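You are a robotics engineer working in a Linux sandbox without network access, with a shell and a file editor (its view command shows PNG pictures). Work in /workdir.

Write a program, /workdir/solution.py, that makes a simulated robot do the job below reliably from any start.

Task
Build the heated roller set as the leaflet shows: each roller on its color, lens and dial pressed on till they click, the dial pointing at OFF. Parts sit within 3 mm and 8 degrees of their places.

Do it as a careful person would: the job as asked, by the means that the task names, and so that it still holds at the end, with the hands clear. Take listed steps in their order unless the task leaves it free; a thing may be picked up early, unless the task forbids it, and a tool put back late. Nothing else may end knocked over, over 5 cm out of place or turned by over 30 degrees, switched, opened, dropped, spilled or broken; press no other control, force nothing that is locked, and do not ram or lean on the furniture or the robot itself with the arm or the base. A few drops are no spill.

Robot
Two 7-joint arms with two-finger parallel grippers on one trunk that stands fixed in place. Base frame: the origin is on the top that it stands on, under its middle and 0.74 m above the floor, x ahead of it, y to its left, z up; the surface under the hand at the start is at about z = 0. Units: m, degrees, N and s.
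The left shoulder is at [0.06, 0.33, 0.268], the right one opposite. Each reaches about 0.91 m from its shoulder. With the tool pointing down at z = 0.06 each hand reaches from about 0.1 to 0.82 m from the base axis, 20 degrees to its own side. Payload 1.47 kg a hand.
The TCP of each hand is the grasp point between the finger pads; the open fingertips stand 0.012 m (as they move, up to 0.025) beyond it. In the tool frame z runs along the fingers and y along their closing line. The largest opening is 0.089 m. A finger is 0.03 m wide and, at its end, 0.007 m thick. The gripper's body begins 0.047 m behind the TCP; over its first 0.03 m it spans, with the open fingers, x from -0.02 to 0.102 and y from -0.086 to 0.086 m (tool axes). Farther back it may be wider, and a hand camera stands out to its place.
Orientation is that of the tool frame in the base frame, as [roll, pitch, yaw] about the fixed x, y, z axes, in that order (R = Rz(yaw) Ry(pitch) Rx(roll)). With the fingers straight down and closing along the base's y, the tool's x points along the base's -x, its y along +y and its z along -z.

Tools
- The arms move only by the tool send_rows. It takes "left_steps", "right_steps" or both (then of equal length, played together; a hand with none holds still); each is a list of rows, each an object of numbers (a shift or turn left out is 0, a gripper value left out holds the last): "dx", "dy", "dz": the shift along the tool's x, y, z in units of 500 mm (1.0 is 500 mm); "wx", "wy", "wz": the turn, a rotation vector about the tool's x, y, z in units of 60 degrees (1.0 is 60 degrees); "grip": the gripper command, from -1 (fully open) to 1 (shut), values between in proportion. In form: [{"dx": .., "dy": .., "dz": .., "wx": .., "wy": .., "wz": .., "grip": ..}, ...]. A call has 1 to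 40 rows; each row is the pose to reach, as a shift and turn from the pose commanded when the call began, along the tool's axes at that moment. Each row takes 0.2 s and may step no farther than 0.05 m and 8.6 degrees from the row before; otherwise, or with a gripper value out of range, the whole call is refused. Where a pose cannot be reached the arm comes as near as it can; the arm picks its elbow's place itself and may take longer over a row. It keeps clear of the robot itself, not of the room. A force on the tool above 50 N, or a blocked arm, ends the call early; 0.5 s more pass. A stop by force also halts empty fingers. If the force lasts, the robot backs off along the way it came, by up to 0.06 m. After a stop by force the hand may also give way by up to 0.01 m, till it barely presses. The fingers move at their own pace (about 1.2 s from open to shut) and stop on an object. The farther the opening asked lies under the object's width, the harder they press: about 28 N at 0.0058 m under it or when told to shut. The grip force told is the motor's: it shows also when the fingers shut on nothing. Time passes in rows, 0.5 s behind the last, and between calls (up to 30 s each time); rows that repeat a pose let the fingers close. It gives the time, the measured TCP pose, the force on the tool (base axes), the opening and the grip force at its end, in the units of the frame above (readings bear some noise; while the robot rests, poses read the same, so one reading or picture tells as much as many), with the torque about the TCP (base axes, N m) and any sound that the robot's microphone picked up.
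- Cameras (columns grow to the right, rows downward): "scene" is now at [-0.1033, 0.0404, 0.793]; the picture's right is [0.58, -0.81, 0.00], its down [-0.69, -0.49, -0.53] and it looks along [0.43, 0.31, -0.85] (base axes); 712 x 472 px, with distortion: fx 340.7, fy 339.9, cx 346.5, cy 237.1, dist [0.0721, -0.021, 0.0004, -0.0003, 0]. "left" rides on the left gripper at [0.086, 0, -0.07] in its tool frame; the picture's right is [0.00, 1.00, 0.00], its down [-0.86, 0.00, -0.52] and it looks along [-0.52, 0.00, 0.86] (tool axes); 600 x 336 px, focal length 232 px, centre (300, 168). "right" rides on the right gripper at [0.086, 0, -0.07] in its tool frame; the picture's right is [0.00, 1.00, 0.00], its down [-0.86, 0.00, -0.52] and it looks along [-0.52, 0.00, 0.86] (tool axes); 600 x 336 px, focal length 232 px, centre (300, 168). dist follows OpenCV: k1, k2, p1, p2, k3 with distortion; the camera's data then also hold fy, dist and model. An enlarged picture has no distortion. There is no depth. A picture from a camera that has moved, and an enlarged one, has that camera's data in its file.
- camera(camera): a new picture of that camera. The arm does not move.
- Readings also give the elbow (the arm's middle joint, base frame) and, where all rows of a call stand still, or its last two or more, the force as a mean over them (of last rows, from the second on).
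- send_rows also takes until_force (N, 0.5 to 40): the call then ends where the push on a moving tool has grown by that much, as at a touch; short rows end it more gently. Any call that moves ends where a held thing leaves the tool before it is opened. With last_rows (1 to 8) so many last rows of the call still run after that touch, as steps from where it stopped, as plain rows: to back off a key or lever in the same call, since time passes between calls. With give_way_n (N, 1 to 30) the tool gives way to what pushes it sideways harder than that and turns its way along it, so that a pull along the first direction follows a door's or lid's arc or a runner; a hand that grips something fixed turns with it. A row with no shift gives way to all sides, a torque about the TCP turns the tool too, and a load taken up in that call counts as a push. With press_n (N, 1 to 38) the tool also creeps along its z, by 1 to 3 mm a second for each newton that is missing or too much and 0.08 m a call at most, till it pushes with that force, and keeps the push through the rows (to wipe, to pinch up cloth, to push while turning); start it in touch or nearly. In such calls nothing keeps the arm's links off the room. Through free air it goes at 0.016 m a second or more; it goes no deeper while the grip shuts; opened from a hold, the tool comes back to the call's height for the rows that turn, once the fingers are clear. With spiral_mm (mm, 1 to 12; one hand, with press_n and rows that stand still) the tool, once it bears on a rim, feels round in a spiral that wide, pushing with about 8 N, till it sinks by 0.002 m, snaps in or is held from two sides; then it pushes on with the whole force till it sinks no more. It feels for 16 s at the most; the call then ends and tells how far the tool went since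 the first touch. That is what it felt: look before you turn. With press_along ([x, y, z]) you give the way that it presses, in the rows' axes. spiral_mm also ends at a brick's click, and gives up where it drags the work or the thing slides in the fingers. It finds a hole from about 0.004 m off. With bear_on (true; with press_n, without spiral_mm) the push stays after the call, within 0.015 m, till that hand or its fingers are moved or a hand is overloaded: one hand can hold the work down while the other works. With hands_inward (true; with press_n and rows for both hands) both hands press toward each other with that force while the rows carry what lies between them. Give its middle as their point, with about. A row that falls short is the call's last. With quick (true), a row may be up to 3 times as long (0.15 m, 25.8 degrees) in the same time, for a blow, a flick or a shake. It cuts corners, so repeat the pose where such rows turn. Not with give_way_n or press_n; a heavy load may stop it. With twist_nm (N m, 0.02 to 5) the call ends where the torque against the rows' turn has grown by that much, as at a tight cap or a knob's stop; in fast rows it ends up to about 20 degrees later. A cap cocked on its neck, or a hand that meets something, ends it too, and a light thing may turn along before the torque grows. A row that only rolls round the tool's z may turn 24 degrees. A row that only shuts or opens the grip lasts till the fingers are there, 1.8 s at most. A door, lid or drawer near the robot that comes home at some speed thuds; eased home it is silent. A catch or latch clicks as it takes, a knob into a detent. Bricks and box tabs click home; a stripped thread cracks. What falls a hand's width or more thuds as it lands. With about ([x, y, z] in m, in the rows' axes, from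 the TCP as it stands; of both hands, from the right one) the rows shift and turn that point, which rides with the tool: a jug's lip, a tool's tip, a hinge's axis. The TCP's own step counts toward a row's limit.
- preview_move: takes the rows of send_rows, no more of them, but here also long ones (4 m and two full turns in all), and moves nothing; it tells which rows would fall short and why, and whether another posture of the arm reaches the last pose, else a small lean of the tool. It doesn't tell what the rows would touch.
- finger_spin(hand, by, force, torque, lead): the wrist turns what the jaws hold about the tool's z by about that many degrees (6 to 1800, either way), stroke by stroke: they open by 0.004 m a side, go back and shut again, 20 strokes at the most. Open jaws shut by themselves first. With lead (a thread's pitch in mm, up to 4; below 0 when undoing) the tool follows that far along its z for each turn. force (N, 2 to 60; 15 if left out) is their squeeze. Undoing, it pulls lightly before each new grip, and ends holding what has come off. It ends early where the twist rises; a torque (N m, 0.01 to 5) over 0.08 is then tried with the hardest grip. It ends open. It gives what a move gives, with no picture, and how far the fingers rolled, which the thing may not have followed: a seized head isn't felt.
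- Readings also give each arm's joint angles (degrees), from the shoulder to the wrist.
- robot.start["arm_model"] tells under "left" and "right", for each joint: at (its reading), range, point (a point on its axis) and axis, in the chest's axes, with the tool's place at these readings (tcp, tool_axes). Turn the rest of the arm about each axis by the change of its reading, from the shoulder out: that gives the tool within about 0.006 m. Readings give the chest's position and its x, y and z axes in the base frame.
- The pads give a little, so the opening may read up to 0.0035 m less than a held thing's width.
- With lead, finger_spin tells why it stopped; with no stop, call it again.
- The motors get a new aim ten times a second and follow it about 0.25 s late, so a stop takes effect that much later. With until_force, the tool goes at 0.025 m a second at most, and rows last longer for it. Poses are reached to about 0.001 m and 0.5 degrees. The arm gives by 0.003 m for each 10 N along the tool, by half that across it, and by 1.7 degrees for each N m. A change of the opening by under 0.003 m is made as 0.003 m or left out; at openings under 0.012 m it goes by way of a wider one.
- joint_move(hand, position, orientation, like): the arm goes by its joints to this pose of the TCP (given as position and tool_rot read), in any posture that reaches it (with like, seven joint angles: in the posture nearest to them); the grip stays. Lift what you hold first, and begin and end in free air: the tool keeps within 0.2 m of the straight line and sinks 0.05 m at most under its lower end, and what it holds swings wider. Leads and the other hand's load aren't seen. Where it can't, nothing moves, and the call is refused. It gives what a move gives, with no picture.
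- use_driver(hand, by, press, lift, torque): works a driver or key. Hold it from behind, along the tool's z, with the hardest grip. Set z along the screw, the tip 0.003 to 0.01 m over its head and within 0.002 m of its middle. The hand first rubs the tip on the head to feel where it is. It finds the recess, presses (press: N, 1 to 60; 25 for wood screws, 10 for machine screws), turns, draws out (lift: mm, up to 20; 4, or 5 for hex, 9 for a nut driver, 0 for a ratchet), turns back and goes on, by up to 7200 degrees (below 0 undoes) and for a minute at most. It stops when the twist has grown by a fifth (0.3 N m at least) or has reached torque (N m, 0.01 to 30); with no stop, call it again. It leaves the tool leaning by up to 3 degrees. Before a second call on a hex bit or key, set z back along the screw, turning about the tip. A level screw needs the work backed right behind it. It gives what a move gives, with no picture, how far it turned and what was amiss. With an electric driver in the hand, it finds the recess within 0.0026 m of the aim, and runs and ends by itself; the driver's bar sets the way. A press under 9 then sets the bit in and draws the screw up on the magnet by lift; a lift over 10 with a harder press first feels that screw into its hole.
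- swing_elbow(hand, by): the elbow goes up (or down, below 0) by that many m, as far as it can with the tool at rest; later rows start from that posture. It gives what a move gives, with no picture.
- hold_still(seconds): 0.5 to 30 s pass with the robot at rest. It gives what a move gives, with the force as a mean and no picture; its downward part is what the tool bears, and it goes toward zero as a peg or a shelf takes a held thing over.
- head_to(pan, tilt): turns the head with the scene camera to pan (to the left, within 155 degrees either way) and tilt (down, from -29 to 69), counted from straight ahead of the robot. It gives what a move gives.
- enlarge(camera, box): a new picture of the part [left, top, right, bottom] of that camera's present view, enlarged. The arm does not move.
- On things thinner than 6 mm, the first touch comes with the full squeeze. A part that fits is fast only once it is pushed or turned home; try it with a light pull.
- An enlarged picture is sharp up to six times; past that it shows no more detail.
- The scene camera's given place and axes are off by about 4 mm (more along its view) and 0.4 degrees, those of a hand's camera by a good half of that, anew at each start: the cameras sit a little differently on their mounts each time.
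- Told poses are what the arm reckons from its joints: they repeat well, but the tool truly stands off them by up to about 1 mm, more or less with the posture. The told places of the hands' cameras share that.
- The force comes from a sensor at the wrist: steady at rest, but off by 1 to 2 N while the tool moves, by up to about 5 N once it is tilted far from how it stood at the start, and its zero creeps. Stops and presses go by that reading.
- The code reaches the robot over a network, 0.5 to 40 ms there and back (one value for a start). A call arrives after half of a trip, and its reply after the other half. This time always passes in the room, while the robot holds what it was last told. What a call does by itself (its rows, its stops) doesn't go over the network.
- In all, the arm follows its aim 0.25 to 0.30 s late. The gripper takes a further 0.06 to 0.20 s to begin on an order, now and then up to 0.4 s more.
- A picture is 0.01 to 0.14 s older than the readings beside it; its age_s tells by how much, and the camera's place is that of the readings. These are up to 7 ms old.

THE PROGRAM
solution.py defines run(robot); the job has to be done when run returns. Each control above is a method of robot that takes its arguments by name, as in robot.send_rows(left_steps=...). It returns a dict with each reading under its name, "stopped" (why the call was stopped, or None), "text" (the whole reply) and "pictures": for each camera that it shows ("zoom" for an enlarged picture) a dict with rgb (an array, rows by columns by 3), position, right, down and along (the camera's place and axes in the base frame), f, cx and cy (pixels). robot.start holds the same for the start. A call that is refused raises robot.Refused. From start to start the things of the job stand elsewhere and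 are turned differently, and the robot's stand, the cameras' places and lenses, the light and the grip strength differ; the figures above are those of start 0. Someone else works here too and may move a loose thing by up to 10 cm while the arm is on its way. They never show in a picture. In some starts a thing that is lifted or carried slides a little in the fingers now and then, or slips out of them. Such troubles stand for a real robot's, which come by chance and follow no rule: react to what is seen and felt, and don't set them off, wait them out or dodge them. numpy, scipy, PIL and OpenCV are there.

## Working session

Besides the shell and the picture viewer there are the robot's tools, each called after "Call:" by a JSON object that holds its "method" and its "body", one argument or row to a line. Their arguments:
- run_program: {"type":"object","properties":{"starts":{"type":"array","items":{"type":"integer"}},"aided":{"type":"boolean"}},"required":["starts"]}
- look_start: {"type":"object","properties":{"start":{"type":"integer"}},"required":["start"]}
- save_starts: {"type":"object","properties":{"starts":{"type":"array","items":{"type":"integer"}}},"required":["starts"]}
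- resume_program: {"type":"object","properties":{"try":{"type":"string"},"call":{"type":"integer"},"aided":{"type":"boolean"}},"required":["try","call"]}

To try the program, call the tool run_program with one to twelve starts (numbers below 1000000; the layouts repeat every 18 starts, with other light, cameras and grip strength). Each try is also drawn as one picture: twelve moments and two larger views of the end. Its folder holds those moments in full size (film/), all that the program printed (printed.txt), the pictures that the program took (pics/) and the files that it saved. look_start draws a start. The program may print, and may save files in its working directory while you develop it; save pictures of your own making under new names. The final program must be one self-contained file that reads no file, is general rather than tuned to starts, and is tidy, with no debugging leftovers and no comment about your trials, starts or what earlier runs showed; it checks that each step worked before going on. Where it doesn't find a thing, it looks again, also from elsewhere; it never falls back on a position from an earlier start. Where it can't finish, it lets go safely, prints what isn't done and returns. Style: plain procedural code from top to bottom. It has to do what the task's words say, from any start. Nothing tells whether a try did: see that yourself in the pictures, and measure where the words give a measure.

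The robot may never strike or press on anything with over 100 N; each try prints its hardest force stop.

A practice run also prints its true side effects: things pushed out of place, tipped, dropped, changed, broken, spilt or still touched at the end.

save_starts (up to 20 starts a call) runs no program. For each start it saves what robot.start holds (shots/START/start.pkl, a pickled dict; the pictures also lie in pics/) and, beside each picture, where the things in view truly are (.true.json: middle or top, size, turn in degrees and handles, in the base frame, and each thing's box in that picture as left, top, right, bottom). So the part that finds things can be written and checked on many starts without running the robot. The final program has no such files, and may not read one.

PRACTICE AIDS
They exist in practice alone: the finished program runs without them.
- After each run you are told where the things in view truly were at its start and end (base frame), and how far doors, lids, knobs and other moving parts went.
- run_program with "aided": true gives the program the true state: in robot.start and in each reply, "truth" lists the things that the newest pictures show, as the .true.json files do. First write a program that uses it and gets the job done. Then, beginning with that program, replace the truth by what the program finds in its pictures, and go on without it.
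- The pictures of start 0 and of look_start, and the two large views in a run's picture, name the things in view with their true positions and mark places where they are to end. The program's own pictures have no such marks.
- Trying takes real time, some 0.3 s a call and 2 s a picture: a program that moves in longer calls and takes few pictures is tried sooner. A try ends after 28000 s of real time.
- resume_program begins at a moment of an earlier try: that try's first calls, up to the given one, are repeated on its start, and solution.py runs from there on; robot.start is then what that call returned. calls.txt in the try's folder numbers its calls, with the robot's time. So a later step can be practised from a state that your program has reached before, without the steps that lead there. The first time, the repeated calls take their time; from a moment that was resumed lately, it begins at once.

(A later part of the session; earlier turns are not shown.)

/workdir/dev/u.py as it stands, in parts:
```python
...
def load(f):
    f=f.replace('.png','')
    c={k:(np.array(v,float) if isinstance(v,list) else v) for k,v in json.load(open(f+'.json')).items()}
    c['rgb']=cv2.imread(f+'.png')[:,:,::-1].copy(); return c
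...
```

View /workdir/pics/m0.png

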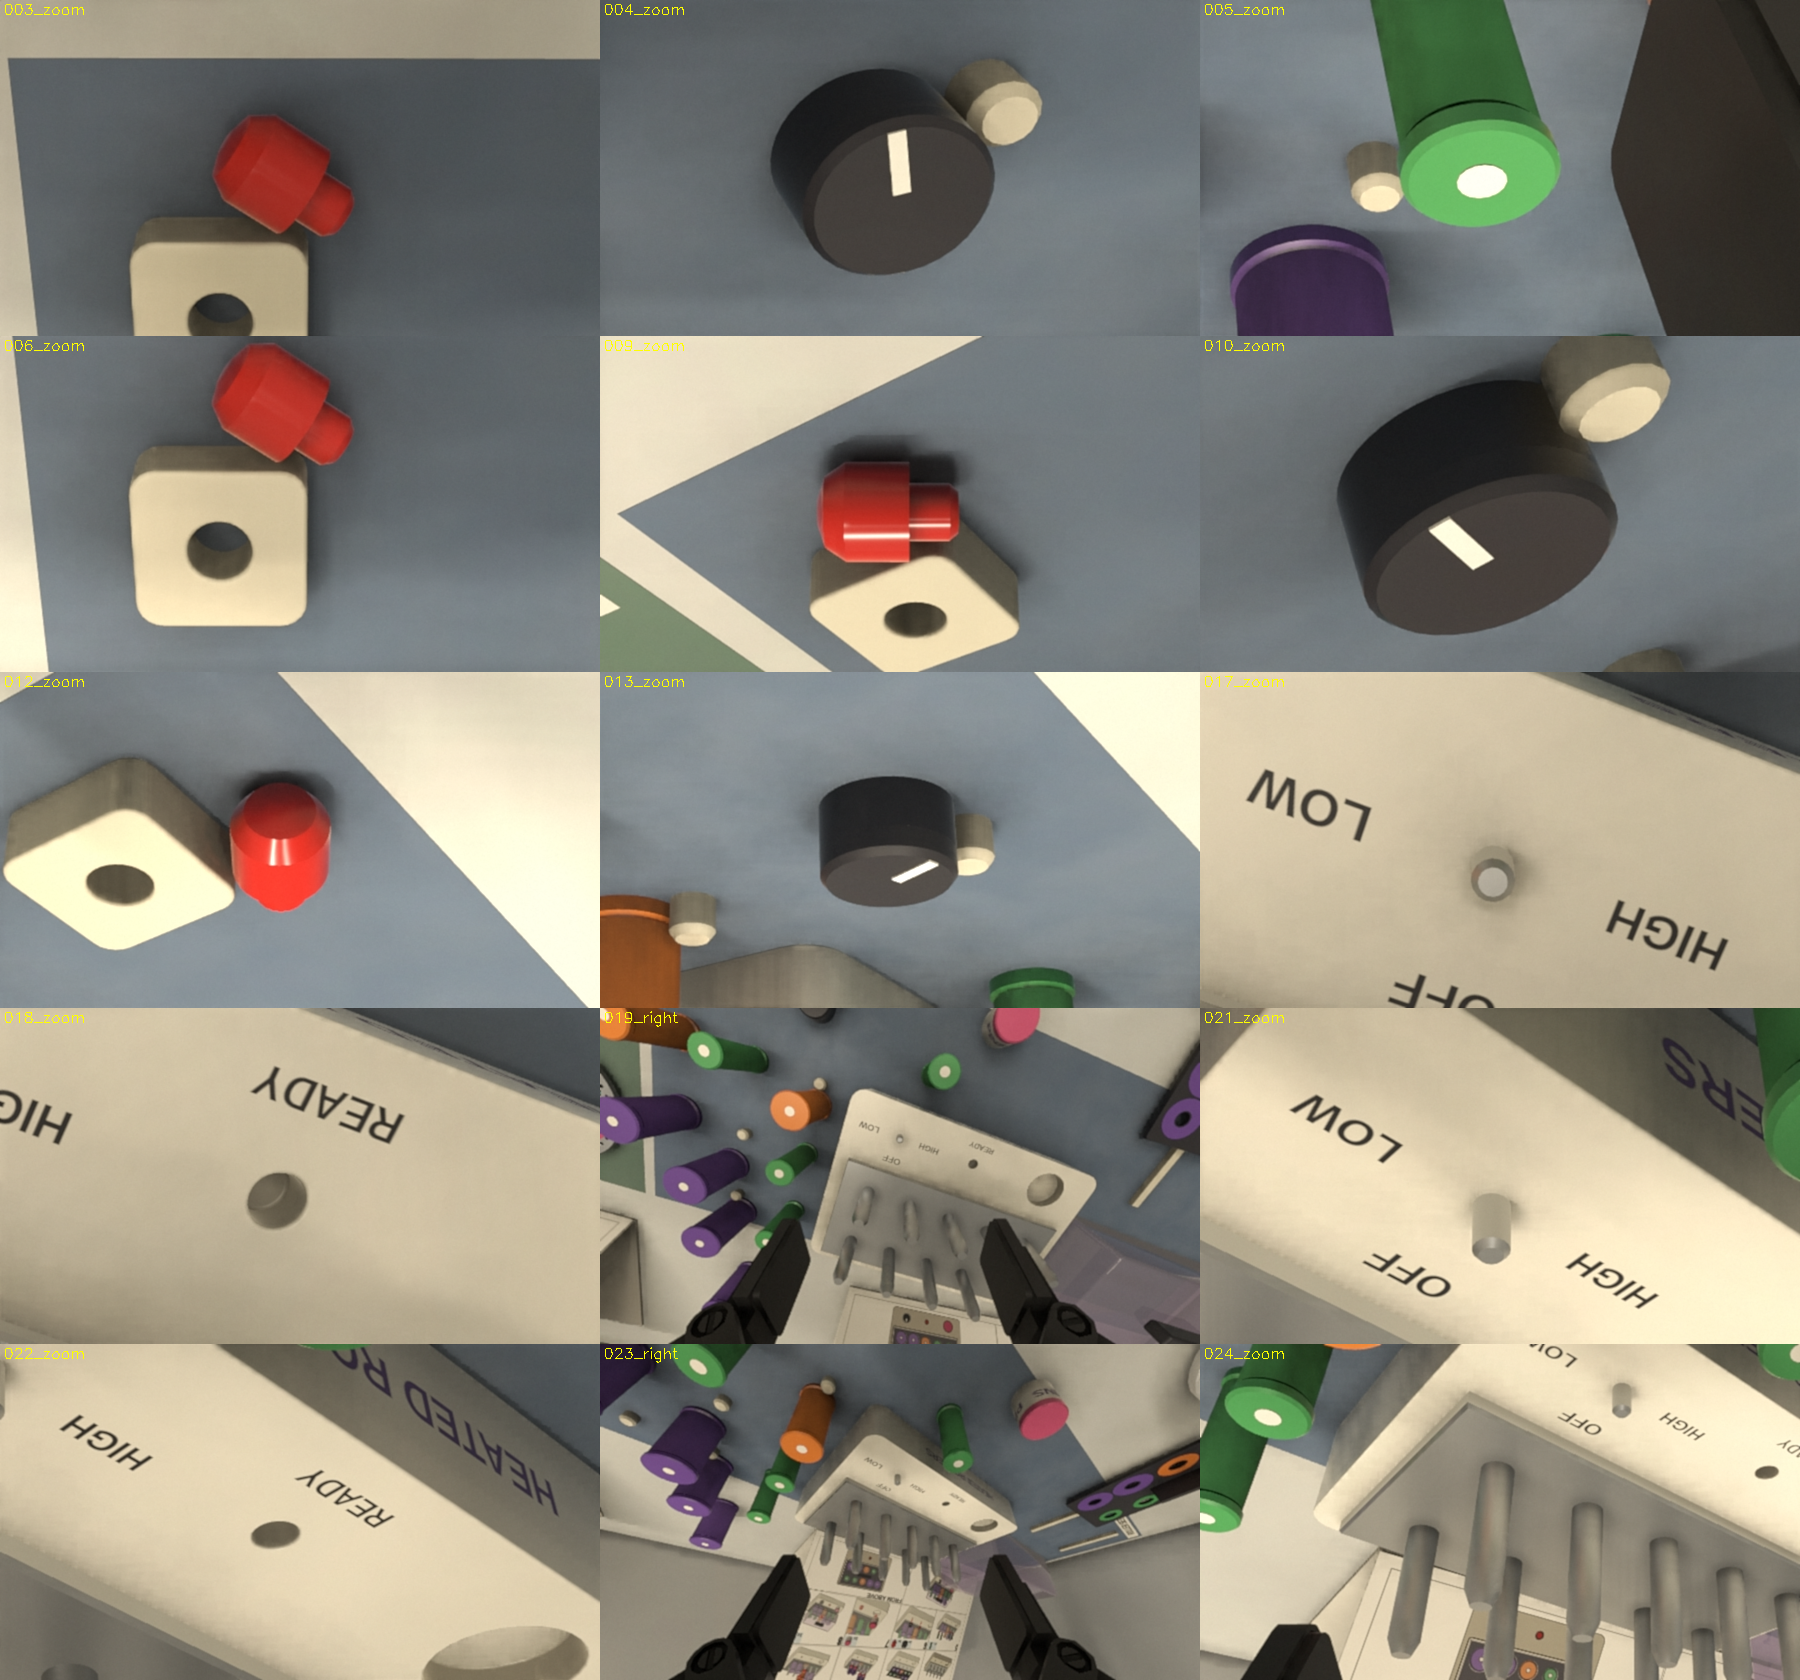

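View /workdir/pics/m1.png

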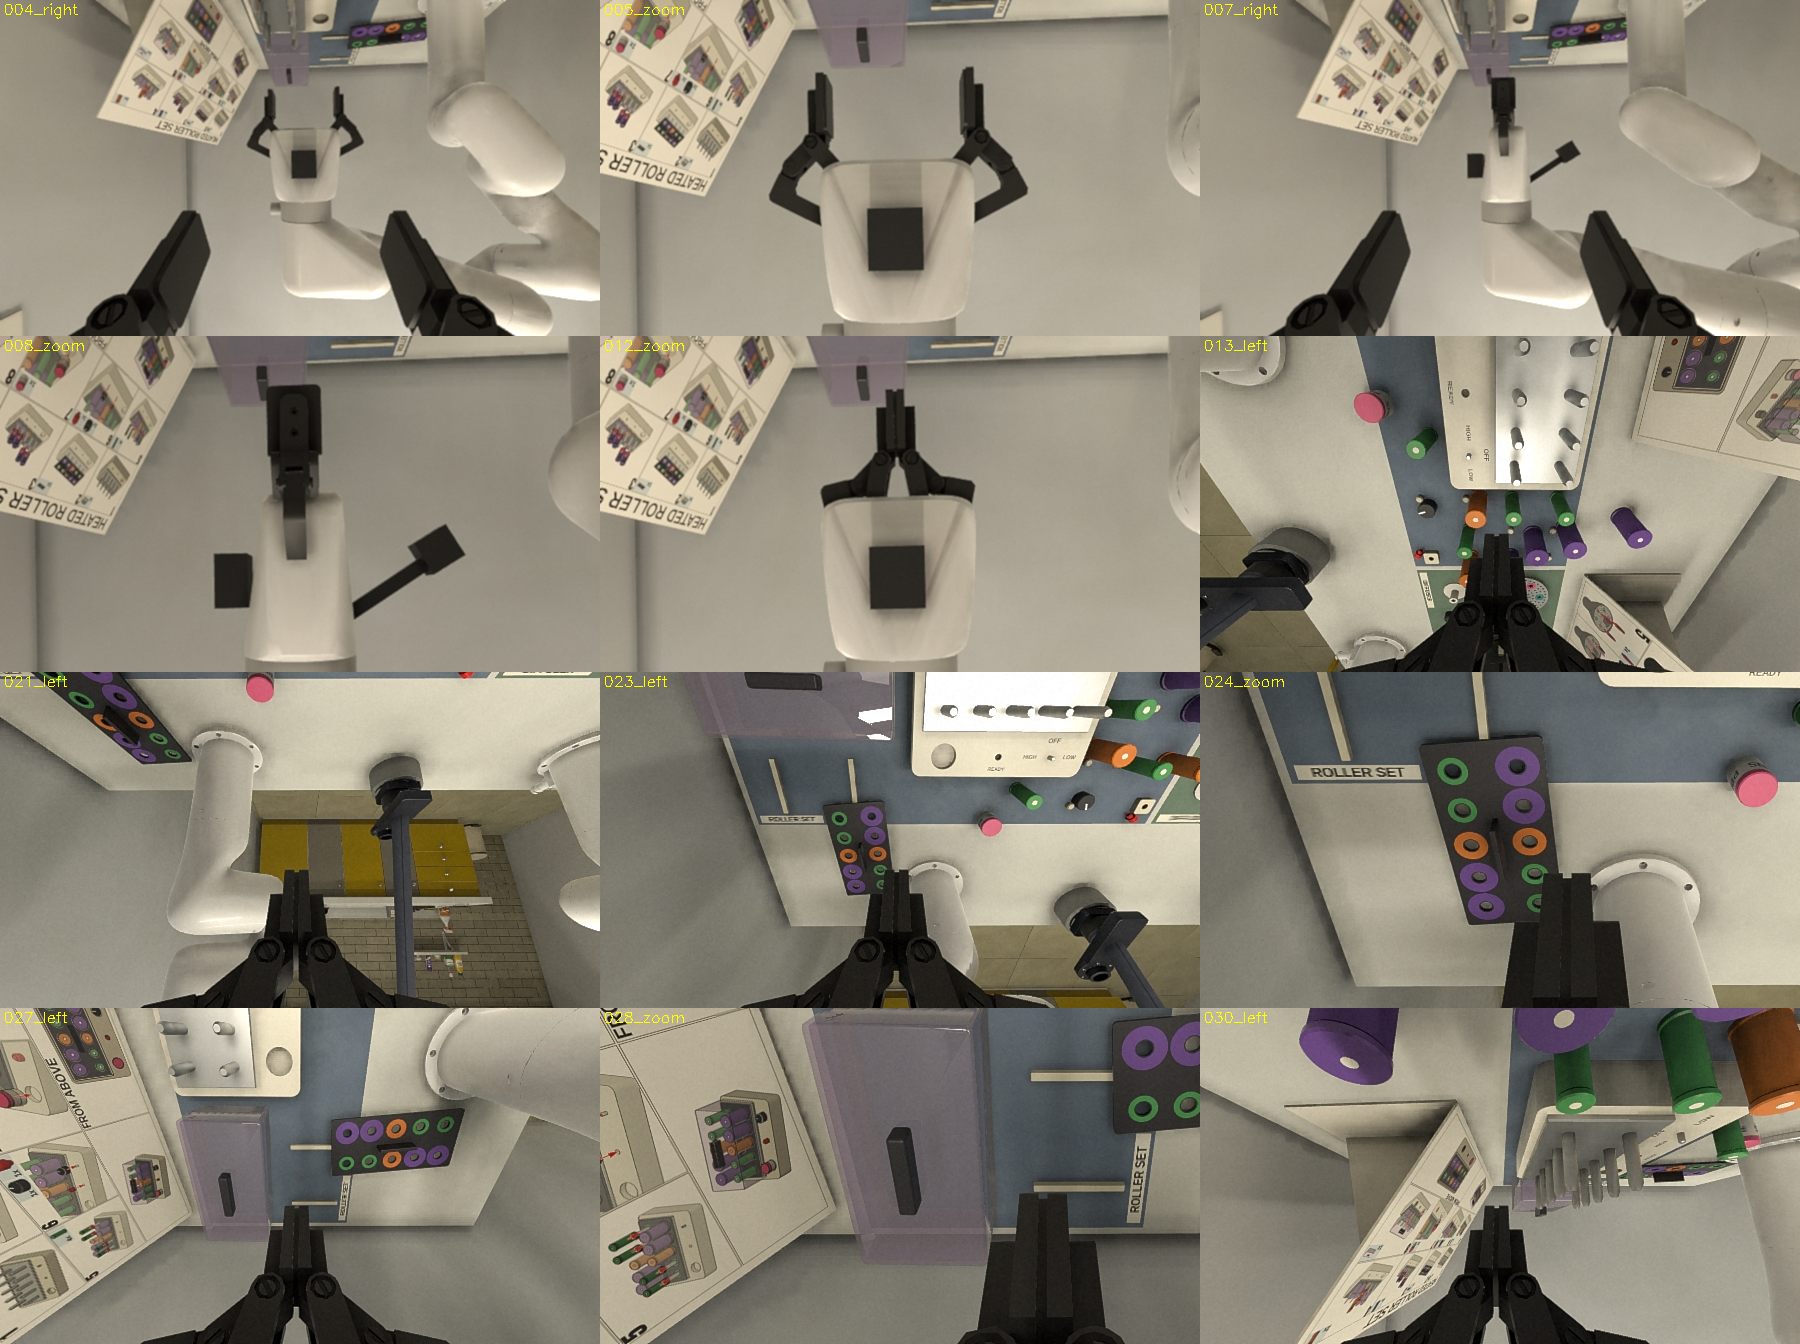

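View /workdir/pics/leaf.png

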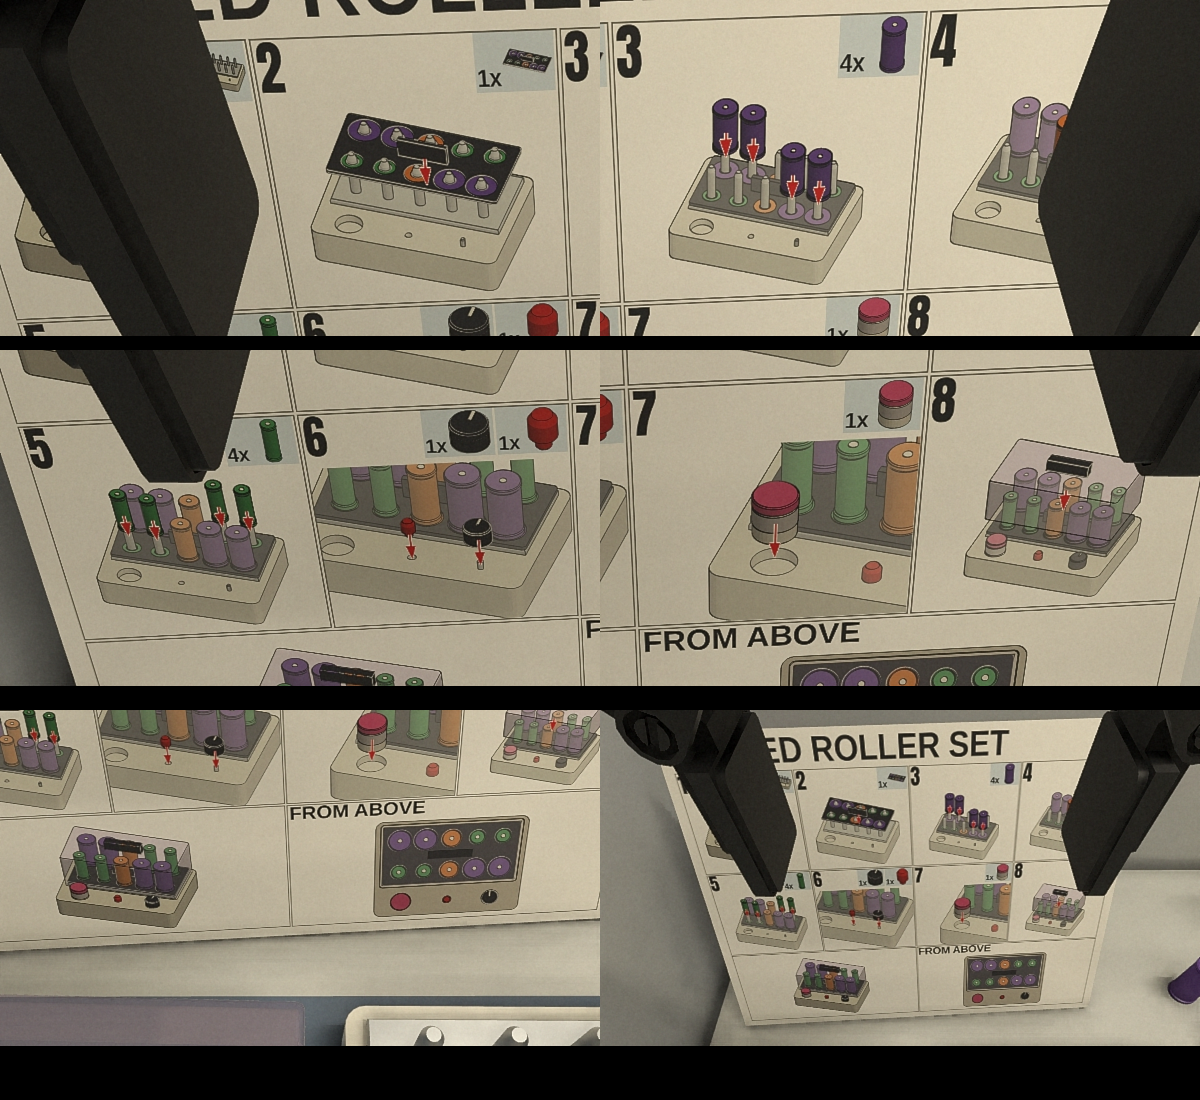

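```bash
cd /workdir; cat > src/00_head.py <<'EOF'
"""Builds the heated roller set: deck, rollers, dial, lens, pin tub and cover, in the leaflet's order."""

import cv2
import numpy as np
from numpy.linalg import inv, norm
from scipy.sparse.csgraph import dijkstra
from scipy.spatial.transform import Rotation

HANDS = ("left", "right")
OTHER = {"left": "right", "right": "left"}

now = {}      # the robot, its newest readings and where its hand cameras sit
room = {}     # fixed obstacles by name, each a list of solids
parts = []    # what is known of each piece of the set


class Trouble(Exception):
    """A step did not work out; the message says what was seen or felt."""


EOF
cat > src/10_geom.py <<'EOF'
# ---------------------------------------------------------------------------
# Poses (4 x 4 matrices; metres and degrees) and solids
# ---------------------------------------------------------------------------

def pose(p=(0, 0, 0), R=np.eye(3)):
    T = np.zeros(np.broadcast_shapes(np.shape(p)[:-1], np.shape(R)[:-2]) + (4, 4))
    T[..., :3, :3], T[..., :3, 3], T[..., 3, 3] = R, p, 1
    return T


def shift(x=0.0, y=0.0, z=0.0):
    return pose(np.stack(np.broadcast_arrays(x, y, z), -1))


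def turn(axis, degrees):
    a = np.radians(degrees)
    T = pose(np.zeros(np.shape(a) + (3,)))
    i, j = {"x": (1, 2), "y": (2, 0), "z": (0, 1)}[axis]
    T[..., i, i] = T[..., j, j] = np.cos(a)
    T[..., j, i], T[..., i, j] = np.sin(a), -np.sin(a)
    return T


def flat_pose(x, y, z, yaw=0.0):
    return shift(x, y, z) @ turn("z", yaw)


def apply(T, points):
    """The points (n x 3) moved by one pose, or by each of several."""
    return np.asarray(points, float) @ np.swapaxes(T[..., :3, :3], -1, -2) + T[..., None, :3, 3]


def unit(v):
    return v / np.maximum(norm(v, axis=-1, keepdims=True), 1e-12)


def axis_pose(p, z):
    """A pose at p whose z axis points along z."""
    z = unit(np.asarray(z, float))
    x = unit(np.cross((0, 1, 0) if abs(z[2]) > 0.7 else (0, 0, 1), z))
    return pose(p, np.column_stack([x, np.cross(z, x), z]))


def yaw_of(T):
    return np.degrees(np.arctan2(T[..., 1, 0], T[..., 0, 0]))


def lean_of(T):
    return np.degrees(np.arccos(np.clip(T[..., 2, 2], -1, 1)))


def wrap(angle, period=360):
    return (angle + period / 2) % period - period / 2


def gap(A, B):
    """Distance and angle between two poses."""
    cosine = (np.sum(A[..., :3, :3] * B[..., :3, :3], (-1, -2)) - 1) / 2
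    return norm(A[..., :3, 3] - B[..., :3, 3], axis=-1), np.degrees(np.arccos(np.clip(cosine, -1, 1)))


# A solid is (pose, half sizes, radius of its upright edges, thickness of a rounded skin).

def block(x, y, z, corner=0.0, skin=0.0):
    return pose(np.mean([x, y, z], 1)), np.ptp([x, y, z], axis=1) / 2, corner, skin


def drum(radius, z, x=0.0, y=0.0):
    return block((x - radius, x + radius), (y - radius, y + radius), z, radius)


def rod(a, b, radius):
    a, b = np.array(a, float), np.array(b, float)
    return axis_pose((a + b) / 2, b - a), np.array([0, 0, norm(b - a) / 2]), 0.0, radius


def moved(T, solids):
    return [(T @ place, half, corner, skin) for place, half, corner, skin in solids]


def packed(solids):
    places, halves, corners, skins = map(np.array, zip(*solids))
    return inv(places), halves, corners, skins


def distances(points, pack, which=slice(None)):
    """Signed distance of the points to each of the packed solids (solids x points)."""
    inverse, half, corner, skin = (field[which] for field in pack)
    d = np.abs(apply(inverse, points)) - half[:, None]
    x, y, z = d[..., 0] + corner[:, None], d[..., 1] + corner[:, None], d[..., 2]
    flat = np.sqrt(np.maximum(x, 0) ** 2 + np.maximum(y, 0) ** 2) + np.minimum(np.maximum(x, y), 0) - corner[:, None]
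    outside = np.sqrt(np.maximum(flat, 0) ** 2 + np.maximum(z, 0) ** 2)
    return outside + np.minimum(np.maximum(flat, z), 0) - skin[:, None]


def probes(solids):
    """Balls (x, y, z, radius) that fill the solids."""
    balls = []
    for place, half, corner, skin in solids:
        spacing = max(0.008, skin, half.max() / 2 * (skin == 0))
        axes = [np.linspace(-h, h, int(np.ceil(2 * h / spacing - 1e-6)) + 1) for h in half]
        p = np.stack(np.meshgrid(*axes), -1).reshape(-1, 3)
        core = np.clip(p[:, :2], corner - half[:2], half[:2] - corner)
        p[:, :2] = core + unit(p[:, :2] - core) * np.minimum(norm(p[:, :2] - core, axis=1, keepdims=True), corner)
        balls.append(np.column_stack([apply(place, p), np.full(len(p), skin)]))
    return np.vstack(balls)


def clearance(frames, balls, pack, enough=0.04):
    """For each frame, how far the balls that ride on it stay from the packed solids (at most `enough`)."""
    middle = (balls[:, :3].min(0) + balls[:, :3].max(0)) / 2
    reach = np.max(norm(balls[:, :3] - middle, axis=1) + balls[:, 3])
    which, frame = np.nonzero(distances(apply(frames, [middle])[:, 0], pack) < reach + enough)
    least = np.full(len(frames), enough)
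    for k in range(0, len(frame), 2000):
        some = slice(k, k + 2000)
        near = distances(apply(frames[frame[some]], balls[:, :3]), pack, which[some]) - balls[:, 3]
        np.minimum.at(least, frame[some], near.min(1))
    return least


EOF
cat > src/20_robot.py <<'EOF'
# ---------------------------------------------------------------------------
# The robot's shape and kinematics
# ---------------------------------------------------------------------------

SIDE = {"left": 1, "right": -1}
SHOULDER = {hand: np.array([0.06, 0.33 * SIDE[hand], 0.268]) for hand in HANDS}
JOINT_LOW = np.array([-175, -116, -175, -3, -175, -95, -175.0])
JOINT_HIGH = np.array([175, 118, 175, 181, 175, 178, 175.0])
JOINT_LEVER = np.array([0.7, 0.7, 0.5, 0.55, 0.25, 0.3, 0.12])
WIDEST = 0.0889

# Joints, tool and links with all joints at zero, measured from the shoulder.
JOINT_POINTS = np.array([[0, 0, 0], [0, 0, 0], [0, 0, 0.293], [0.0525, 0, 0.293], [-0.025, 0, 0.6355],
                         [-0.025, 0, 0.6355], [-0.101, 0, 0.7325]])
TOOL_AT_ZERO = shift(-0.101, 0, 0.8823) @ turn("z", 180)
PEDESTAL = [rod((0, 0, -0.25), (0, 0, -0.1), 0.05), rod((0, 0, -0.1), (0, 0, 0), 0.058), drum(0.065, (-0.268, -0.255))]
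LINKS = {
    2: [rod((0, 0.015, 0), (0, -0.08, 0), 0.05), rod((0, -0.08, 0), (0, -0.08, 0.115), 0.048),
        rod((0, -0.08, 0.115), (0, 0, 0.125), 0.045), rod((0, 0, 0.125), (0, 0, 0.2), 0.045)],
    3: [rod((0, 0, 0.2), (0.0525, -0.005, 0.293), 0.05), rod((0.0525, 0, 0.293), (0.0525, 0.07, 0.293), 0.045)],
    4: [rod((0.0525, 0.07, 0.293), (-0.025, 0.07, 0.385), 0.043), rod((-0.025, 0.07, 0.385), (-0.025, 0, 0.39), 0.043),
        rod((-0.025, 0, 0.39), (-0.025, 0, 0.46), 0.043)],
    5: [rod((-0.025, 0, 0.46), (-0.025, 0, 0.52), 0.042), rod((-0.02, 0.03, 0.55), (-0.025, 0.055, 0.6355), 0.04)],
    6: [rod((-0.025, 0, 0.6355), (-0.101, 0, 0.63), 0.042), rod((-0.101, 0, 0.63), (-0.101, 0, 0.7), 0.04)],
}
LINK_BALLS = {link: probes(solids) for link, solids in LINKS.items()}
LINK_PACKS = {link: packed(solids) for link, solids in LINKS.items()}
MAST = [drum(0.047, (0, 0.052)), drum(0.037, (0.05, 0.09)), block((-0.105, 0.075), (-0.028, 0.028), (0.088, 0.114)),
        block((-0.105, -0.03), (-0.042, 0.042), (0.088, 0.114)), rod((0, 0, 0.11), (-0.055, 0, 0.34), 0.024),
        rod((-0.055, 0, 0.34), (-0.14, 0, 0.74), 0.024), rod((-0.12, -0.04, 0.79), (-0.12, 0.04, 0.79), 0.08)]


def fingertip(opening):
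    """How far the fingertips stand beyond the TCP at this opening."""
    return np.sqrt(0.055 ** 2 - (opening / 2 - 0.009) ** 2) - 0.031


def finger_solids(opening):
    tip, solids = fingertip(opening), []
    for side in (1, -1):
        y = side * (opening / 2 + np.array([0, 0.007, 0.0065, 0.012]))
        knuckle = (0, side * (0.041 + 0.4 * opening), tip - 0.076)
        solids += [block((-0.016, 0.016), y[:2], (tip - 0.011, tip)),
                   block((-0.0095, 0.0095), y[[2, 2]], (tip - 0.036, tip - 0.016), skin=0.0065),
                   rod((0, y[3], tip - 0.046), knuckle, 0.013), rod(knuckle, (0, side * 0.04, -0.09), 0.012)]
    return solids


PALM = [block((-0.004, 0.004), (-0.024, 0.024), (-0.125, -0.075), skin=0.03), rod((0, 0, -0.14), (0, 0, -0.165), 0.046),
        rod((0.089, 0, -0.078), (0.095, 0, -0.088), 0.019), rod((0.035, 0, -0.122), (0.09, 0, -0.085), 0.009),
        block((-0.047, -0.04), (-0.009, 0.009), (-0.11, -0.09), skin=0.012)]


def link_frames(hand, q):
    """For each posture: the frames of the pedestal (0) and the links (1 to 6), and the tool's pose (7)."""
    q = np.atleast_2d(q)
    frames = [pose(np.tile(SHOULDER[hand], (len(q), 1)))]
    for j, point in enumerate(JOINT_POINTS):
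        step = turn("y", q[:, j]) if j % 2 else turn("z", -SIDE[hand] * q[:, j])
        step[:, :3, 3] = point - step[:, :3, :3] @ point
        frames.append(frames[-1] @ step)
    return frames[:7] + [frames[7] @ TOOL_AT_ZERO]


def postures(hand, tools, rolls=np.arange(-165, 166, 6.0)):
    """Joint angles that reach each tool pose: four for each angle of the last joint, NaN where there are none."""
    sense = -SIDE[hand]
    upper, fore = JOINT_POINTS[3], JOINT_POINTS[4] - JOINT_POINTS[3]
    frame6 = (tools @ inv(TOOL_AT_ZERO))[:, None] @ shift(*JOINT_POINTS[6]) @ turn("z", -sense * rolls)
    wrist = apply(frame6, [JOINT_POINTS[5] - JOINT_POINTS[6]])[..., 0, :] - SHOULDER[hand]
    d = np.einsum("...ji,...j->...i", frame6[..., :3, :3], wrist)
    found = []
    with np.errstate(invalid="ignore"):
        bend = np.arccos((np.sum(d * d, -1) - upper @ upper - fore @ fore) / (2 * norm(upper) * norm(fore)))
        q4 = np.degrees(bend + np.arctan2(upper[0], upper[2]) - np.arctan2(fore[0], fore[2]))
        arm = turn("y", -q4)[..., :3, :3] @ upper + fore
        for branch in (1, -1):
            q6 = np.degrees(branch * np.arccos(arm[..., 2] / np.hypot(d[..., 0], d[..., 2]))
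                            - np.arctan2(d[..., 0], d[..., 2]))
            d5 = (turn("y", q6)[..., :3, :3] @ d[..., None])[..., 0] * np.sign(arm[..., :1])
            q5 = -np.degrees(np.arctan2(d5[..., 1], d5[..., 0]))
            R = frame6 @ turn("y", -q6) @ turn("z", -q5) @ turn("y", -q4)
            for flip in (1, -1):
                q1 = np.degrees(np.arctan2(flip * R[..., 1, 2], flip * R[..., 0, 2]))
                q3 = np.degrees(np.arctan2(flip * R[..., 2, 1], -flip * R[..., 2, 0]))
                found.append(np.stack([sense * q1, flip * lean_of(R), sense * q3, q4, sense * q5, wrap(q6),
                                       rolls + 0 * q4], -1))
    q = np.concatenate(found, 1)
    q[~well_defined(q)] = np.nan
    return q


def well_defined(q):
    """Inside the joints' ranges, and off the postures in which two joints line up."""
    inside = np.all((q > JOINT_LOW + 5) & (q < JOINT_HIGH - 5), -1)
    return inside & (np.abs(q[..., 1]) > 8) & (np.abs(q[..., 5]) > 10) & (q[..., 3] > 35)


def arm_solids(hand):
    frames = link_frames(hand, joints(hand))
    solids = moved(frames[0][0], PEDESTAL) + moved(tool(hand), PALM + finger_solids(now[hand + "_opening"]))
    return solids + [solid for link in LINKS for solid in moved(frames[link][0], LINKS[link])]


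def arm_clearance(hand, q, pack, hand_balls):
    """How far the links stay from the obstacles, and the whole arm from itself; the hand's own room isn't counted."""
    frames = link_frames(hand, q)
    base = packed(moved(pose(SHOULDER[hand]), PEDESTAL))
    least = [clearance(frames[link], LINK_BALLS[link], pack) - 0.008 for link in LINKS]
    for link, balls, others in ((5, LINK_BALLS[5], (2,)), (6, LINK_BALLS[6], (2,)), (7, hand_balls, (2, 3, 4, 5))):
        least.append(clearance(frames[link], balls, base))
        least += [clearance(inv(frames[k]) @ frames[link], balls, LINK_PACKS[k]) + 0.015 * (k == 5) for k in others]
    return np.min(least, 0)


EOF
cat > dev/t10.py <<'EOF'
import time,glob
for f in sorted(glob.glob('src/[012]*.py')): exec(open(f).read())
np.set_printoptions(precision=4,suppress=True,linewidth=170)
import pickle
for s in range(0,6):
    st=pickle.load(open(f'shots/{s}/start.pkl','rb'))
    for h in HANDS:
        T=link_frames(h,st[h+'_joint angles'])[7][0]
        T2=pose(st[h+'_position'],Rotation.from_euler('xyz',st[h+'_tool_rot'],degrees=True).as_matrix())
        print(s,h,T2[:3,3],(T[:3,3]-T2[:3,3])*1000,gap(T,T2)[1],st[h+'_joint angles'])
tools=flat_pose(0.35,0.1,0.1,np.arange(0,360,15.))@turn('x',180)
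for h in HANDS:
    t=time.time(); q=postures(h,tools); print(q.shape,time.time()-t, (~np.isnan(q[...,0])).sum(1))
    i,j=np.nonzero(~np.isnan(q[...,0])); T=link_frames(h,q[i,j])[7]; d,a=gap(T,tools[i]); print(d.max(),a.max())
    hb=probes(PALM+finger_solids(0.05)); print(len(hb),[len(b) for b in LINK_BALLS.values()])
    t=time.time(); c=arm_clearance(h,q[i,j],packed(MAST+[block((-1,1),(-1,1),(-1,0))]),hb); print(len(c),time.time()-t,np.percentile(c,[10,30,50,70,90]))
    t=time.time(); c=arm_clearance(h,q[i,j][:40],packed(MAST+[block((-1,1),(-1,1),(-1,0))]),hb); print(len(c),time.time()-t)
EOF
python3 dev/t10.py
```

```text
0 left [0.4336 0.4025 0.3533] [ 0.101  -0.2526 -0.5011] 0.06581638716818658 [-48.0, -22.2, 29.6, 115.1, 10.8, 84.6, 158.6]
0 right [0.3904 0.0305 0.3544] [ 0.0159 -0.309   0.0022] 0.08763945862012104 [43.3, 2.3, 4.3, 93.5, -0.2, 84.2, -132.4]
1 left [0.386 0.413 0.328] [-0.0525 -0.4068 -0.5707] 0.11773191306453554 [-36.7, -29.3, 17.2, 126.6, 8.4, 81.8, 157.2]
1 right [0.4628 0.008  0.3613] [-0.2368 -0.3739  0.0238] 0.05273636861808535 [35.3, 10.2, 5.5, 82.6, -1.2, 87.2, -139.2]
2 left [0.4017 0.2297 0.3306] [0.034  0.0015 0.1351] 0.04400129387666419 [36.3, -25.0, -15.8, 123.2, -6.7, 81.0, -157.0]
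2 right [ 0.442  -0.1373  0.2855] [ 0.1902 -0.5952 -0.5248] 0.0998646836510422 [54.4, -10.8, -25.5, 117.9, -4.9, 72.0, -149.1]
3 left [0.3907 0.248  0.2748] [-0.139  -0.2299 -0.2532] 0.08672368850092725 [49.5, -31.2, -29.0, 134.2, -15.1, 74.3, -151.6]
3 right [ 0.3819 -0.0862  0.3221] [ 0.0356 -0.0633 -0.497 ] 0.11498189379217534 [45.4, -14.7, -7.2, 116.7, -1.9, 78.0, -141.2]
4 left [0.3876 0.5103 0.3435] [0.0972 0.6555 0.1509] 0.05804833039246932 [-44.8, -20.8, 12.9, 118.1, 4.6, 82.2, 146.8]
4 right [0.4589 0.062  0.2757] [ 0.5282 -0.1389  0.1278] 0.05905958742327358 [41.0, 16.2, 4.1, 88.6, -1.2, 75.1, -134.7]
5 left [0.3983 0.4025 0.3276] [-0.0381 -0.0805 -0.1962] 0.07138075551640233 [-59.7, -33.3, 35.4, 124.3, 18.7, 84.6, 149.2]
5 right [0.4627 0.0043 0.3343] [-0.2928  0.3973  0.4713] 0.09499772661679036 [30.6, 9.1, 10.2, 88.5, -1.6, 82.5, -139.2]
(24, 224, 7) 0.002094268798828125 [63 56 67 64 71 64 65 56 63 60 67 56 63 60 71 64 71 60 63 58 66 62 67 56]
4.943687995239386e-16 1.7075472925031877e-06
159 [13, 7, 10, 7, 6]
1513 0.03539752960205078 [0.032 0.032 0.032 0.032 0.032]
40 0.0020041465759277344
(24, 224, 7) 0.002000093460083008 [47 46 39 44 43 42 41 48 47 50 47 50 47 43 39 43 40 44 43 49 47 50 47 50]
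6.973502068242161e-16 1.7075472925031877e-06
159 [13, 7, 10, 7, 6]
1086 0.01864933967590332 [0.0048 0.032  0.032  0.032  0.032 ]
40 0.0018436908721923828
```

```bash
cd /workdir; cat > src/30_move.py <<'EOF'
# ---------------------------------------------------------------------------
# Moving
# ---------------------------------------------------------------------------

TRAVEL_MARGIN = 0.02
TRAVEL_FLOOR = block((-2, 2), (-2, 2), (-1, 0.055))
dice = np.random.default_rng(0)


def note(reply):
    now.update({key: value for key, value in reply.items() if key.startswith(HANDS)})
    for part in parts:
        if part["hand"]:
            part["T"] = tool(part["hand"]) @ part["in_hand"]
    return reply


def call(name, **arguments):
    return note(getattr(now["robot"], name)(**arguments))


def tool(hand):
    return pose(now[hand + "_position"], Rotation.from_euler("xyz", now[hand + "_tool_rot"], degrees=True).as_matrix())


def joints(hand):
    return np.array(now[hand + "_joint angles"], float)


def obstacles(hand, without=()):
    """All that this hand must not touch, apart from the table and its own arm."""
    solids = [solid for group in room.values() for solid in group] + arm_solids(OTHER[hand])
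    for part in parts:
        if part["T"] is not None and part["hand"] != hand and not any(part is other for other in without):
            solids += moved(part["T"], SOLIDS[part["kind"]])
    return solids


def hand_balls(hand):
    load = [solid for part in parts if part["hand"] == hand for solid in moved(part["in_hand"], SOLIDS[part["kind"]])]
    return probes(PALM + finger_solids(now[hand + "_opening"]) + load)


def effort(a, b):
    """A measure of how long the way between two postures takes."""
    step = np.abs(a - b) * (1, 1, 1, 1, 0.8, 0.8, 0.5)
    return step.max(-1) + 0.2 * step.sum(-1)


def route(hand, goals):
    """Postures that lead, by straight moves of the joints, from the present one to one of the goals."""
    pack, balls = packed(obstacles(hand) + [TRAVEL_FLOOR]), hand_balls(hand)
    ends = np.vstack([joints(hand), goals])

    def room_at(q):
        return np.minimum(arm_clearance(hand, q, pack, balls), clearance(link_frames(hand, q)[7], balls, pack))

    def free(q):
        away = np.maximum(np.abs(q[:, None] - ends).max(-1) - 15, 0)
        return room_at(q) >= np.minimum((room_at_ends - 0.003 + 0.0005 * away).min(1), TRAVEL_MARGIN)

    def passable(a, b):
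        share = np.linspace(0, 1, int(np.radians(np.abs(b - a)) @ JOINT_LEVER / 0.03) + 3)[:, None]
        q = a + share * (b - a)
        p = link_frames(hand, q)[7][:, :3, 3]
        direct = norm(p - p[0] - share * (p[-1] - p[0]), axis=1).max() < 0.18
        return direct and p[:, 2].min() > min(p[0, 2], p[-1, 2]) - 0.04 and free(q[::4]).all() and free(q).all()

    room_at_ends = room_at(ends)
    for count in (0, 150, 500, 1000):
        between = ends[0] + (ends[dice.integers(1, len(ends), count)] - ends[0]) * dice.uniform(-0.3, 1.3, (count, 1)).clip(0, 1)
        nodes = between + dice.normal(size=(count, 7)) * dice.choice((12, 25, 50), (count, 1))
        nodes = nodes[well_defined(nodes)]
        nodes = np.vstack([ends, nodes[free(nodes)] if len(nodes) else nodes])
        cost = effort(nodes[:, None], nodes) + 50
        cost[1:len(ends)] = 0
        tried = set()
        for _ in range(len(ends) + count):
            total, before = dijkstra(cost, indices=0, return_predecessors=True)
            path = [1 + np.argmin(total[1:len(ends)])]
            if np.isinf(total[path[0]]):
                break
            while path[0]:
                path.insert(0, before[path[0]])
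            for a, b in zip(path, path[1:]):
                if (a, b) not in tried and not passable(nodes[a], nodes[b]):
                    cost[a, b] = cost[b, a] = 0
                    break
                tried.add((a, b))
            else:
                return nodes[path[1:]]
    raise Trouble(f"the {hand} arm found no free way")


def travel(hand, goals):
    """Take the arm through free air to one of these postures."""
    goals = np.atleast_2d(goals)
    for _ in range(6):
        path = route(hand, goals)
        for count, q in enumerate(path, 1):
            T = link_frames(hand, q)[7][0]
            angles = Rotation.from_matrix(T[:3, :3]).as_euler("xyz", degrees=True)
            try:
                reply = call("joint_move", hand=hand, position=T[:3, 3].tolist(), orientation=angles.tolist(), like=q.tolist())
            except now["robot"].Refused:
                goals = goals[np.any(goals != q, 1) | (len(goals) == 1)]
                break
            if reply["stopped"]:
                raise Trouble(f"the {hand} arm was stopped on its way: {reply['stopped']}")
            if count == len(path):
                return
            if np.abs(joints(hand) - q).max() > 8:
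                break
    raise Trouble(f"the {hand} arm did not follow its way")


def rows_between(start, goal, step=0.04, opening=None):
    change = inv(start) @ goal
    move, spin = change[:3, 3], Rotation.from_matrix(change[:3, :3]).as_rotvec(degrees=True)
    count = int(min(40, max(1, np.ceil(norm(move) / step), np.ceil(norm(spin) / 8))))
    whole = np.concatenate([move / 0.5, spin / 60])
    rows = [dict(zip(("dx", "dy", "dz", "wx", "wy", "wz"), (whole * k / count).tolist())) for k in range(1, count + 1)]
    return rows if opening is None else [dict(row, grip=grip_for(opening)) for row in rows]


def grip_for(opening):
    return float(np.clip(1 - 2 * opening / WIDEST, -1, 1))


def slide(hand, goal, step=0.04, opening=None, **options):
    """Move the tool in a straight line."""
    return call("send_rows", **{hand + "_steps": rows_between(tool(hand), goal, step, opening)}, **options)


def set_opening(hand, opening):
    return call("send_rows", **{hand + "_steps": [{"grip": grip_for(opening)}]})


EOF
cat > dev/e_prev.py <<'EOF'
import pickle
SOLIDS={}
def run(robot):
    now["robot"]=robot; note(robot.start)
    log=[]
    call("send_rows",left_steps=[{'grip':0.0}],right_steps=[{'grip':0.0}])
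    def prev(h,poses,tag):
        rows=[rows_between(tool(h),T)[-1] for T in poses]
        try: r=robot.preview_move(**{h+'_steps':rows}); txt=r['text']
        except robot.Refused as e: txt='REF '+str(e)
        log.append((tag,h,np.array(poses),txt,joints(h),now[h+'_opening']))
    D=turn('x',180)
    # toward the mast
    for h,az,yaw,z in [('right',0,0,0.03),('right',0,90,0.03),('right',0,180,0.03),('right',-45,135,0.03),('right',-45,225,0.03),('right',-90,180,0.03),('right',-90,270,0.03),('right',0,180,0.15),('right',-45,225,0.15),('right',-90,180,0.25)]:
        ds=np.arange(0.22,0.04,-0.005)
        prev(h,[flat_pose(d*np.cos(np.radians(az)),d*np.sin(np.radians(az)),z,yaw)@D for d in ds],'mast')
    for az,yaw,z in [(0,180,0.03),(0,90,0.03),(-30,200,0.03),(30,150,0.03),(0,180,0.12)]:
        ds=np.arange(0.28,0.09,-0.005)
        prev('left',[flat_pose(0.06+d*np.cos(np.radians(az)),0.33+d*np.sin(np.radians(az)),z,yaw)@D for d in ds],'base')
    Lp=tool('left')
    for yaw in (180,135):
        prev('right',[flat_pose(Lp[0,3],Lp[1,3]-d,Lp[2,3],yaw)@D for d in np.arange(0.22,0.04,-0.005)],'hand')
    pickle.dump(log,open('log.pkl','wb'))
    for l in log[:2]+log[10:11]: print(l[3])
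    # joint_move behaviour
    room['mast']=MAST; room['wall']=[block((-2,2),(0.55,2),(-1,2))]; room['leaf']=[block((0.55,1),(-1,1),(0,0.27))]; room['low']=[block((-1,1),(-1,1),(0,0.1))]
    for h,q in [('right',[-20,-30,0,120,0,80,0]),('left',[20,-50,0,130,0,90,0]),('left',[40,20,0,120,0,40,100]),('left',[40,20,0,120,0,40,-100]),('left',[0,-20,60,120,20,80,-100]),('left',[-150,20,-120,120,20,80,-100])]:
        q=np.array(q,float); 
        try:
            path=route(h,q[None])
        except Trouble as e: print(e); continue
        for w in path:
            q0=joints(h); t0=robot.hold_still(seconds=0.5)['t']; T=link_frames(h,w)[7][0]
            r=call("joint_move",hand=h,position=T[:3,3].tolist(),orientation=Rotation.from_matrix(T[:3,:3]).as_euler('xyz',degrees=True).tolist(),like=w.tolist())
            print(h,np.round(w-q0),round(r['t']-t0,1),r['stopped'],np.round(joints(h)-w,1),np.round((tool(h)[:3,3]-T[:3,3])*1e3,1),round(gap(tool(h),T)[1],2))
EOF
cat src/[0123]*.py dev/e_prev.py > solution.py
```

```text
(no output)
```

Call:
{"method": "run_program", "body": {
  "starts": [0]
}}

```text
start 0: the program ran to its end; ended at 25 s after 30 calls; force stops 0; side effects: none; picture: runs/012_start0/film.png
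truly, at the start (base frame, m): roller heater middle [0.383, 0.262, 0.05], turned -90.0 degrees; roller deck middle [0.139, 0.467, 0.017], turned -176.0 degrees; large roller middle [0.381, -0.015, 0.031], turned -90.0 degrees; large roller middle [0.565, 0.073, 0.031], turned -96.0 degrees; medium roller middle [0.309, -0.015, 0.031], turned -90.0 degrees; small roller middle [0.453, 0.109, 0.031], turned -90.0 degrees; small roller middle [0.309, 0.047, 0.031], turned -90.0 degrees; small roller middle [0.381, 0.109, 0.031], turned -90.0 degrees; small roller middle [0.266, 0.205, 0.031], turned -64.0 degrees; medium roller middle [0.329, 0.108, 0.031], turned 94.0 degrees; large roller middle [0.475, 0.051, 0.031], turned -87.0 degrees; large roller middle [0.42, 0.036, 0.031], turned -89.0 degrees; pin tub middle [0.21, 0.246, 0.018], turned 66.0 degrees; roller cover middle [0.407, 0.513, 0.05], turned -92.0 degrees; heat dial middle [0.247, 0.092, 0.009], turned 108.0 degrees; lamp lens middle [0.215, -0.006, 0.007], turned 56.0 degrees
truly, at the end (base frame, m): roller heater middle [0.383, 0.262, 0.05], turned -90.0 degrees; roller deck middle [0.139, 0.467, 0.017], turned -176.0 degrees; large roller middle [0.381, -0.015, 0.031], turned -90.0 degrees; large roller middle [0.565, 0.073, 0.031], turned -96.0 degrees; medium roller middle [0.309, -0.015, 0.031], turned -90.0 degrees; small roller middle [0.453, 0.109, 0.031], turned -90.0 degrees; small roller middle [0.309, 0.047, 0.031], turned -90.0 degrees; small roller middle [0.381, 0.109, 0.031], turned -90.0 degrees; small roller middle [0.266, 0.205, 0.031], turned -64.0 degrees; medium roller middle [0.329, 0.108, 0.031], turned 94.0 degrees; large roller middle [0.475, 0.051, 0.031], turned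 -87.0 degrees; large roller middle [0.405, 0.017, 0.018], turned 57.0 degrees; pin tub middle [0.21, 0.246, 0.018], turned 66.0 degrees; roller cover middle [0.407, 0.513, 0.05], turned -92.0 degrees; heat dial middle [0.247, 0.092, 0.009], turned 108.0 degrees; lamp lens middle [0.215, -0.006, 0.007], turned 56.0 degrees
right hand would fall short: row 1, 2, 3, 4, 5, 6, 7, 8, 9, 10, 11, 12, 13, 14, 15, 16, 17, 18, 19, 20, 21, 22, 23, 24, 25, 26, 27, 28, 29, 30, 31, 32, 33, 34, 35, 36 (row 1: joint 2, 7 at its end (1 is at the shoulder); short by 0.146 m and 72.0 degrees; no clear posture reaches the last pose from here)
right hand would fall short: row 25, 26, 27, 28, 29, 30, 31, 32, 33, 34, 35, 36 (row 25: the arm would meet the robot's body; short by 0.006 m and 0.0 degrees; no clear posture reaches the last pose from here)
left hand would fall short: row 16, 17, 18, 19, 20, 21, 22, 23, 24, 25, 26, 27, 28, 29, 30, 31, 32, 33, 34, 35, 36, 37, 38, 39 (row 16: the arm would meet the robot's body; short by 0.005 m and 0.0 degrees; no clear posture reaches the last pose from here)
right [-63. -32.  -4.  26.   0.  -4. 132.] 3.4 None [ 0.8  0.  -0.6  0.  -0.4  0.   0.4] [-0.1 -0.2  0.2] 0.1
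left [  68.  -28.  -30.   15.  -11.    5. -159.] 3.8 None [-0.9 -0.1  0.5  0.1  0.4 -0.1 -0.7] [-0.  -0.2  0. ] 0.23
left [ 21.  70.  -0. -10.  -0. -50. 101.] 2.7 None [-2.3  0.2  2.4 -0.4 -1.1  0.4  0.7] [ 0.8 -1.2  1.2] 0.17
left [   0.  -10.   11.   -3.    2.  -10. -150.] 3.7 None [ 0.2 -0.  -0.2 -0.   0.2  0.1 -0.1] [-0.2  0.2 -0.1] 0.05
left [  2.  10. -13.   4.  -1.  10. -50.] 1.8 None [ 1.2  0.1 -1.3 -0.1  0.7  0.2 -0.6] [ 0.4  0.6 -0. ] 0.1
left [-41. -40.  61.   0.  19.  40.   1.] 1.9 None [-0.2  0.   0.1  0.   0.1 -0.1 -0.1] [ 0.3 -0.4 -0.1] 0.07
the left arm found no free way
```

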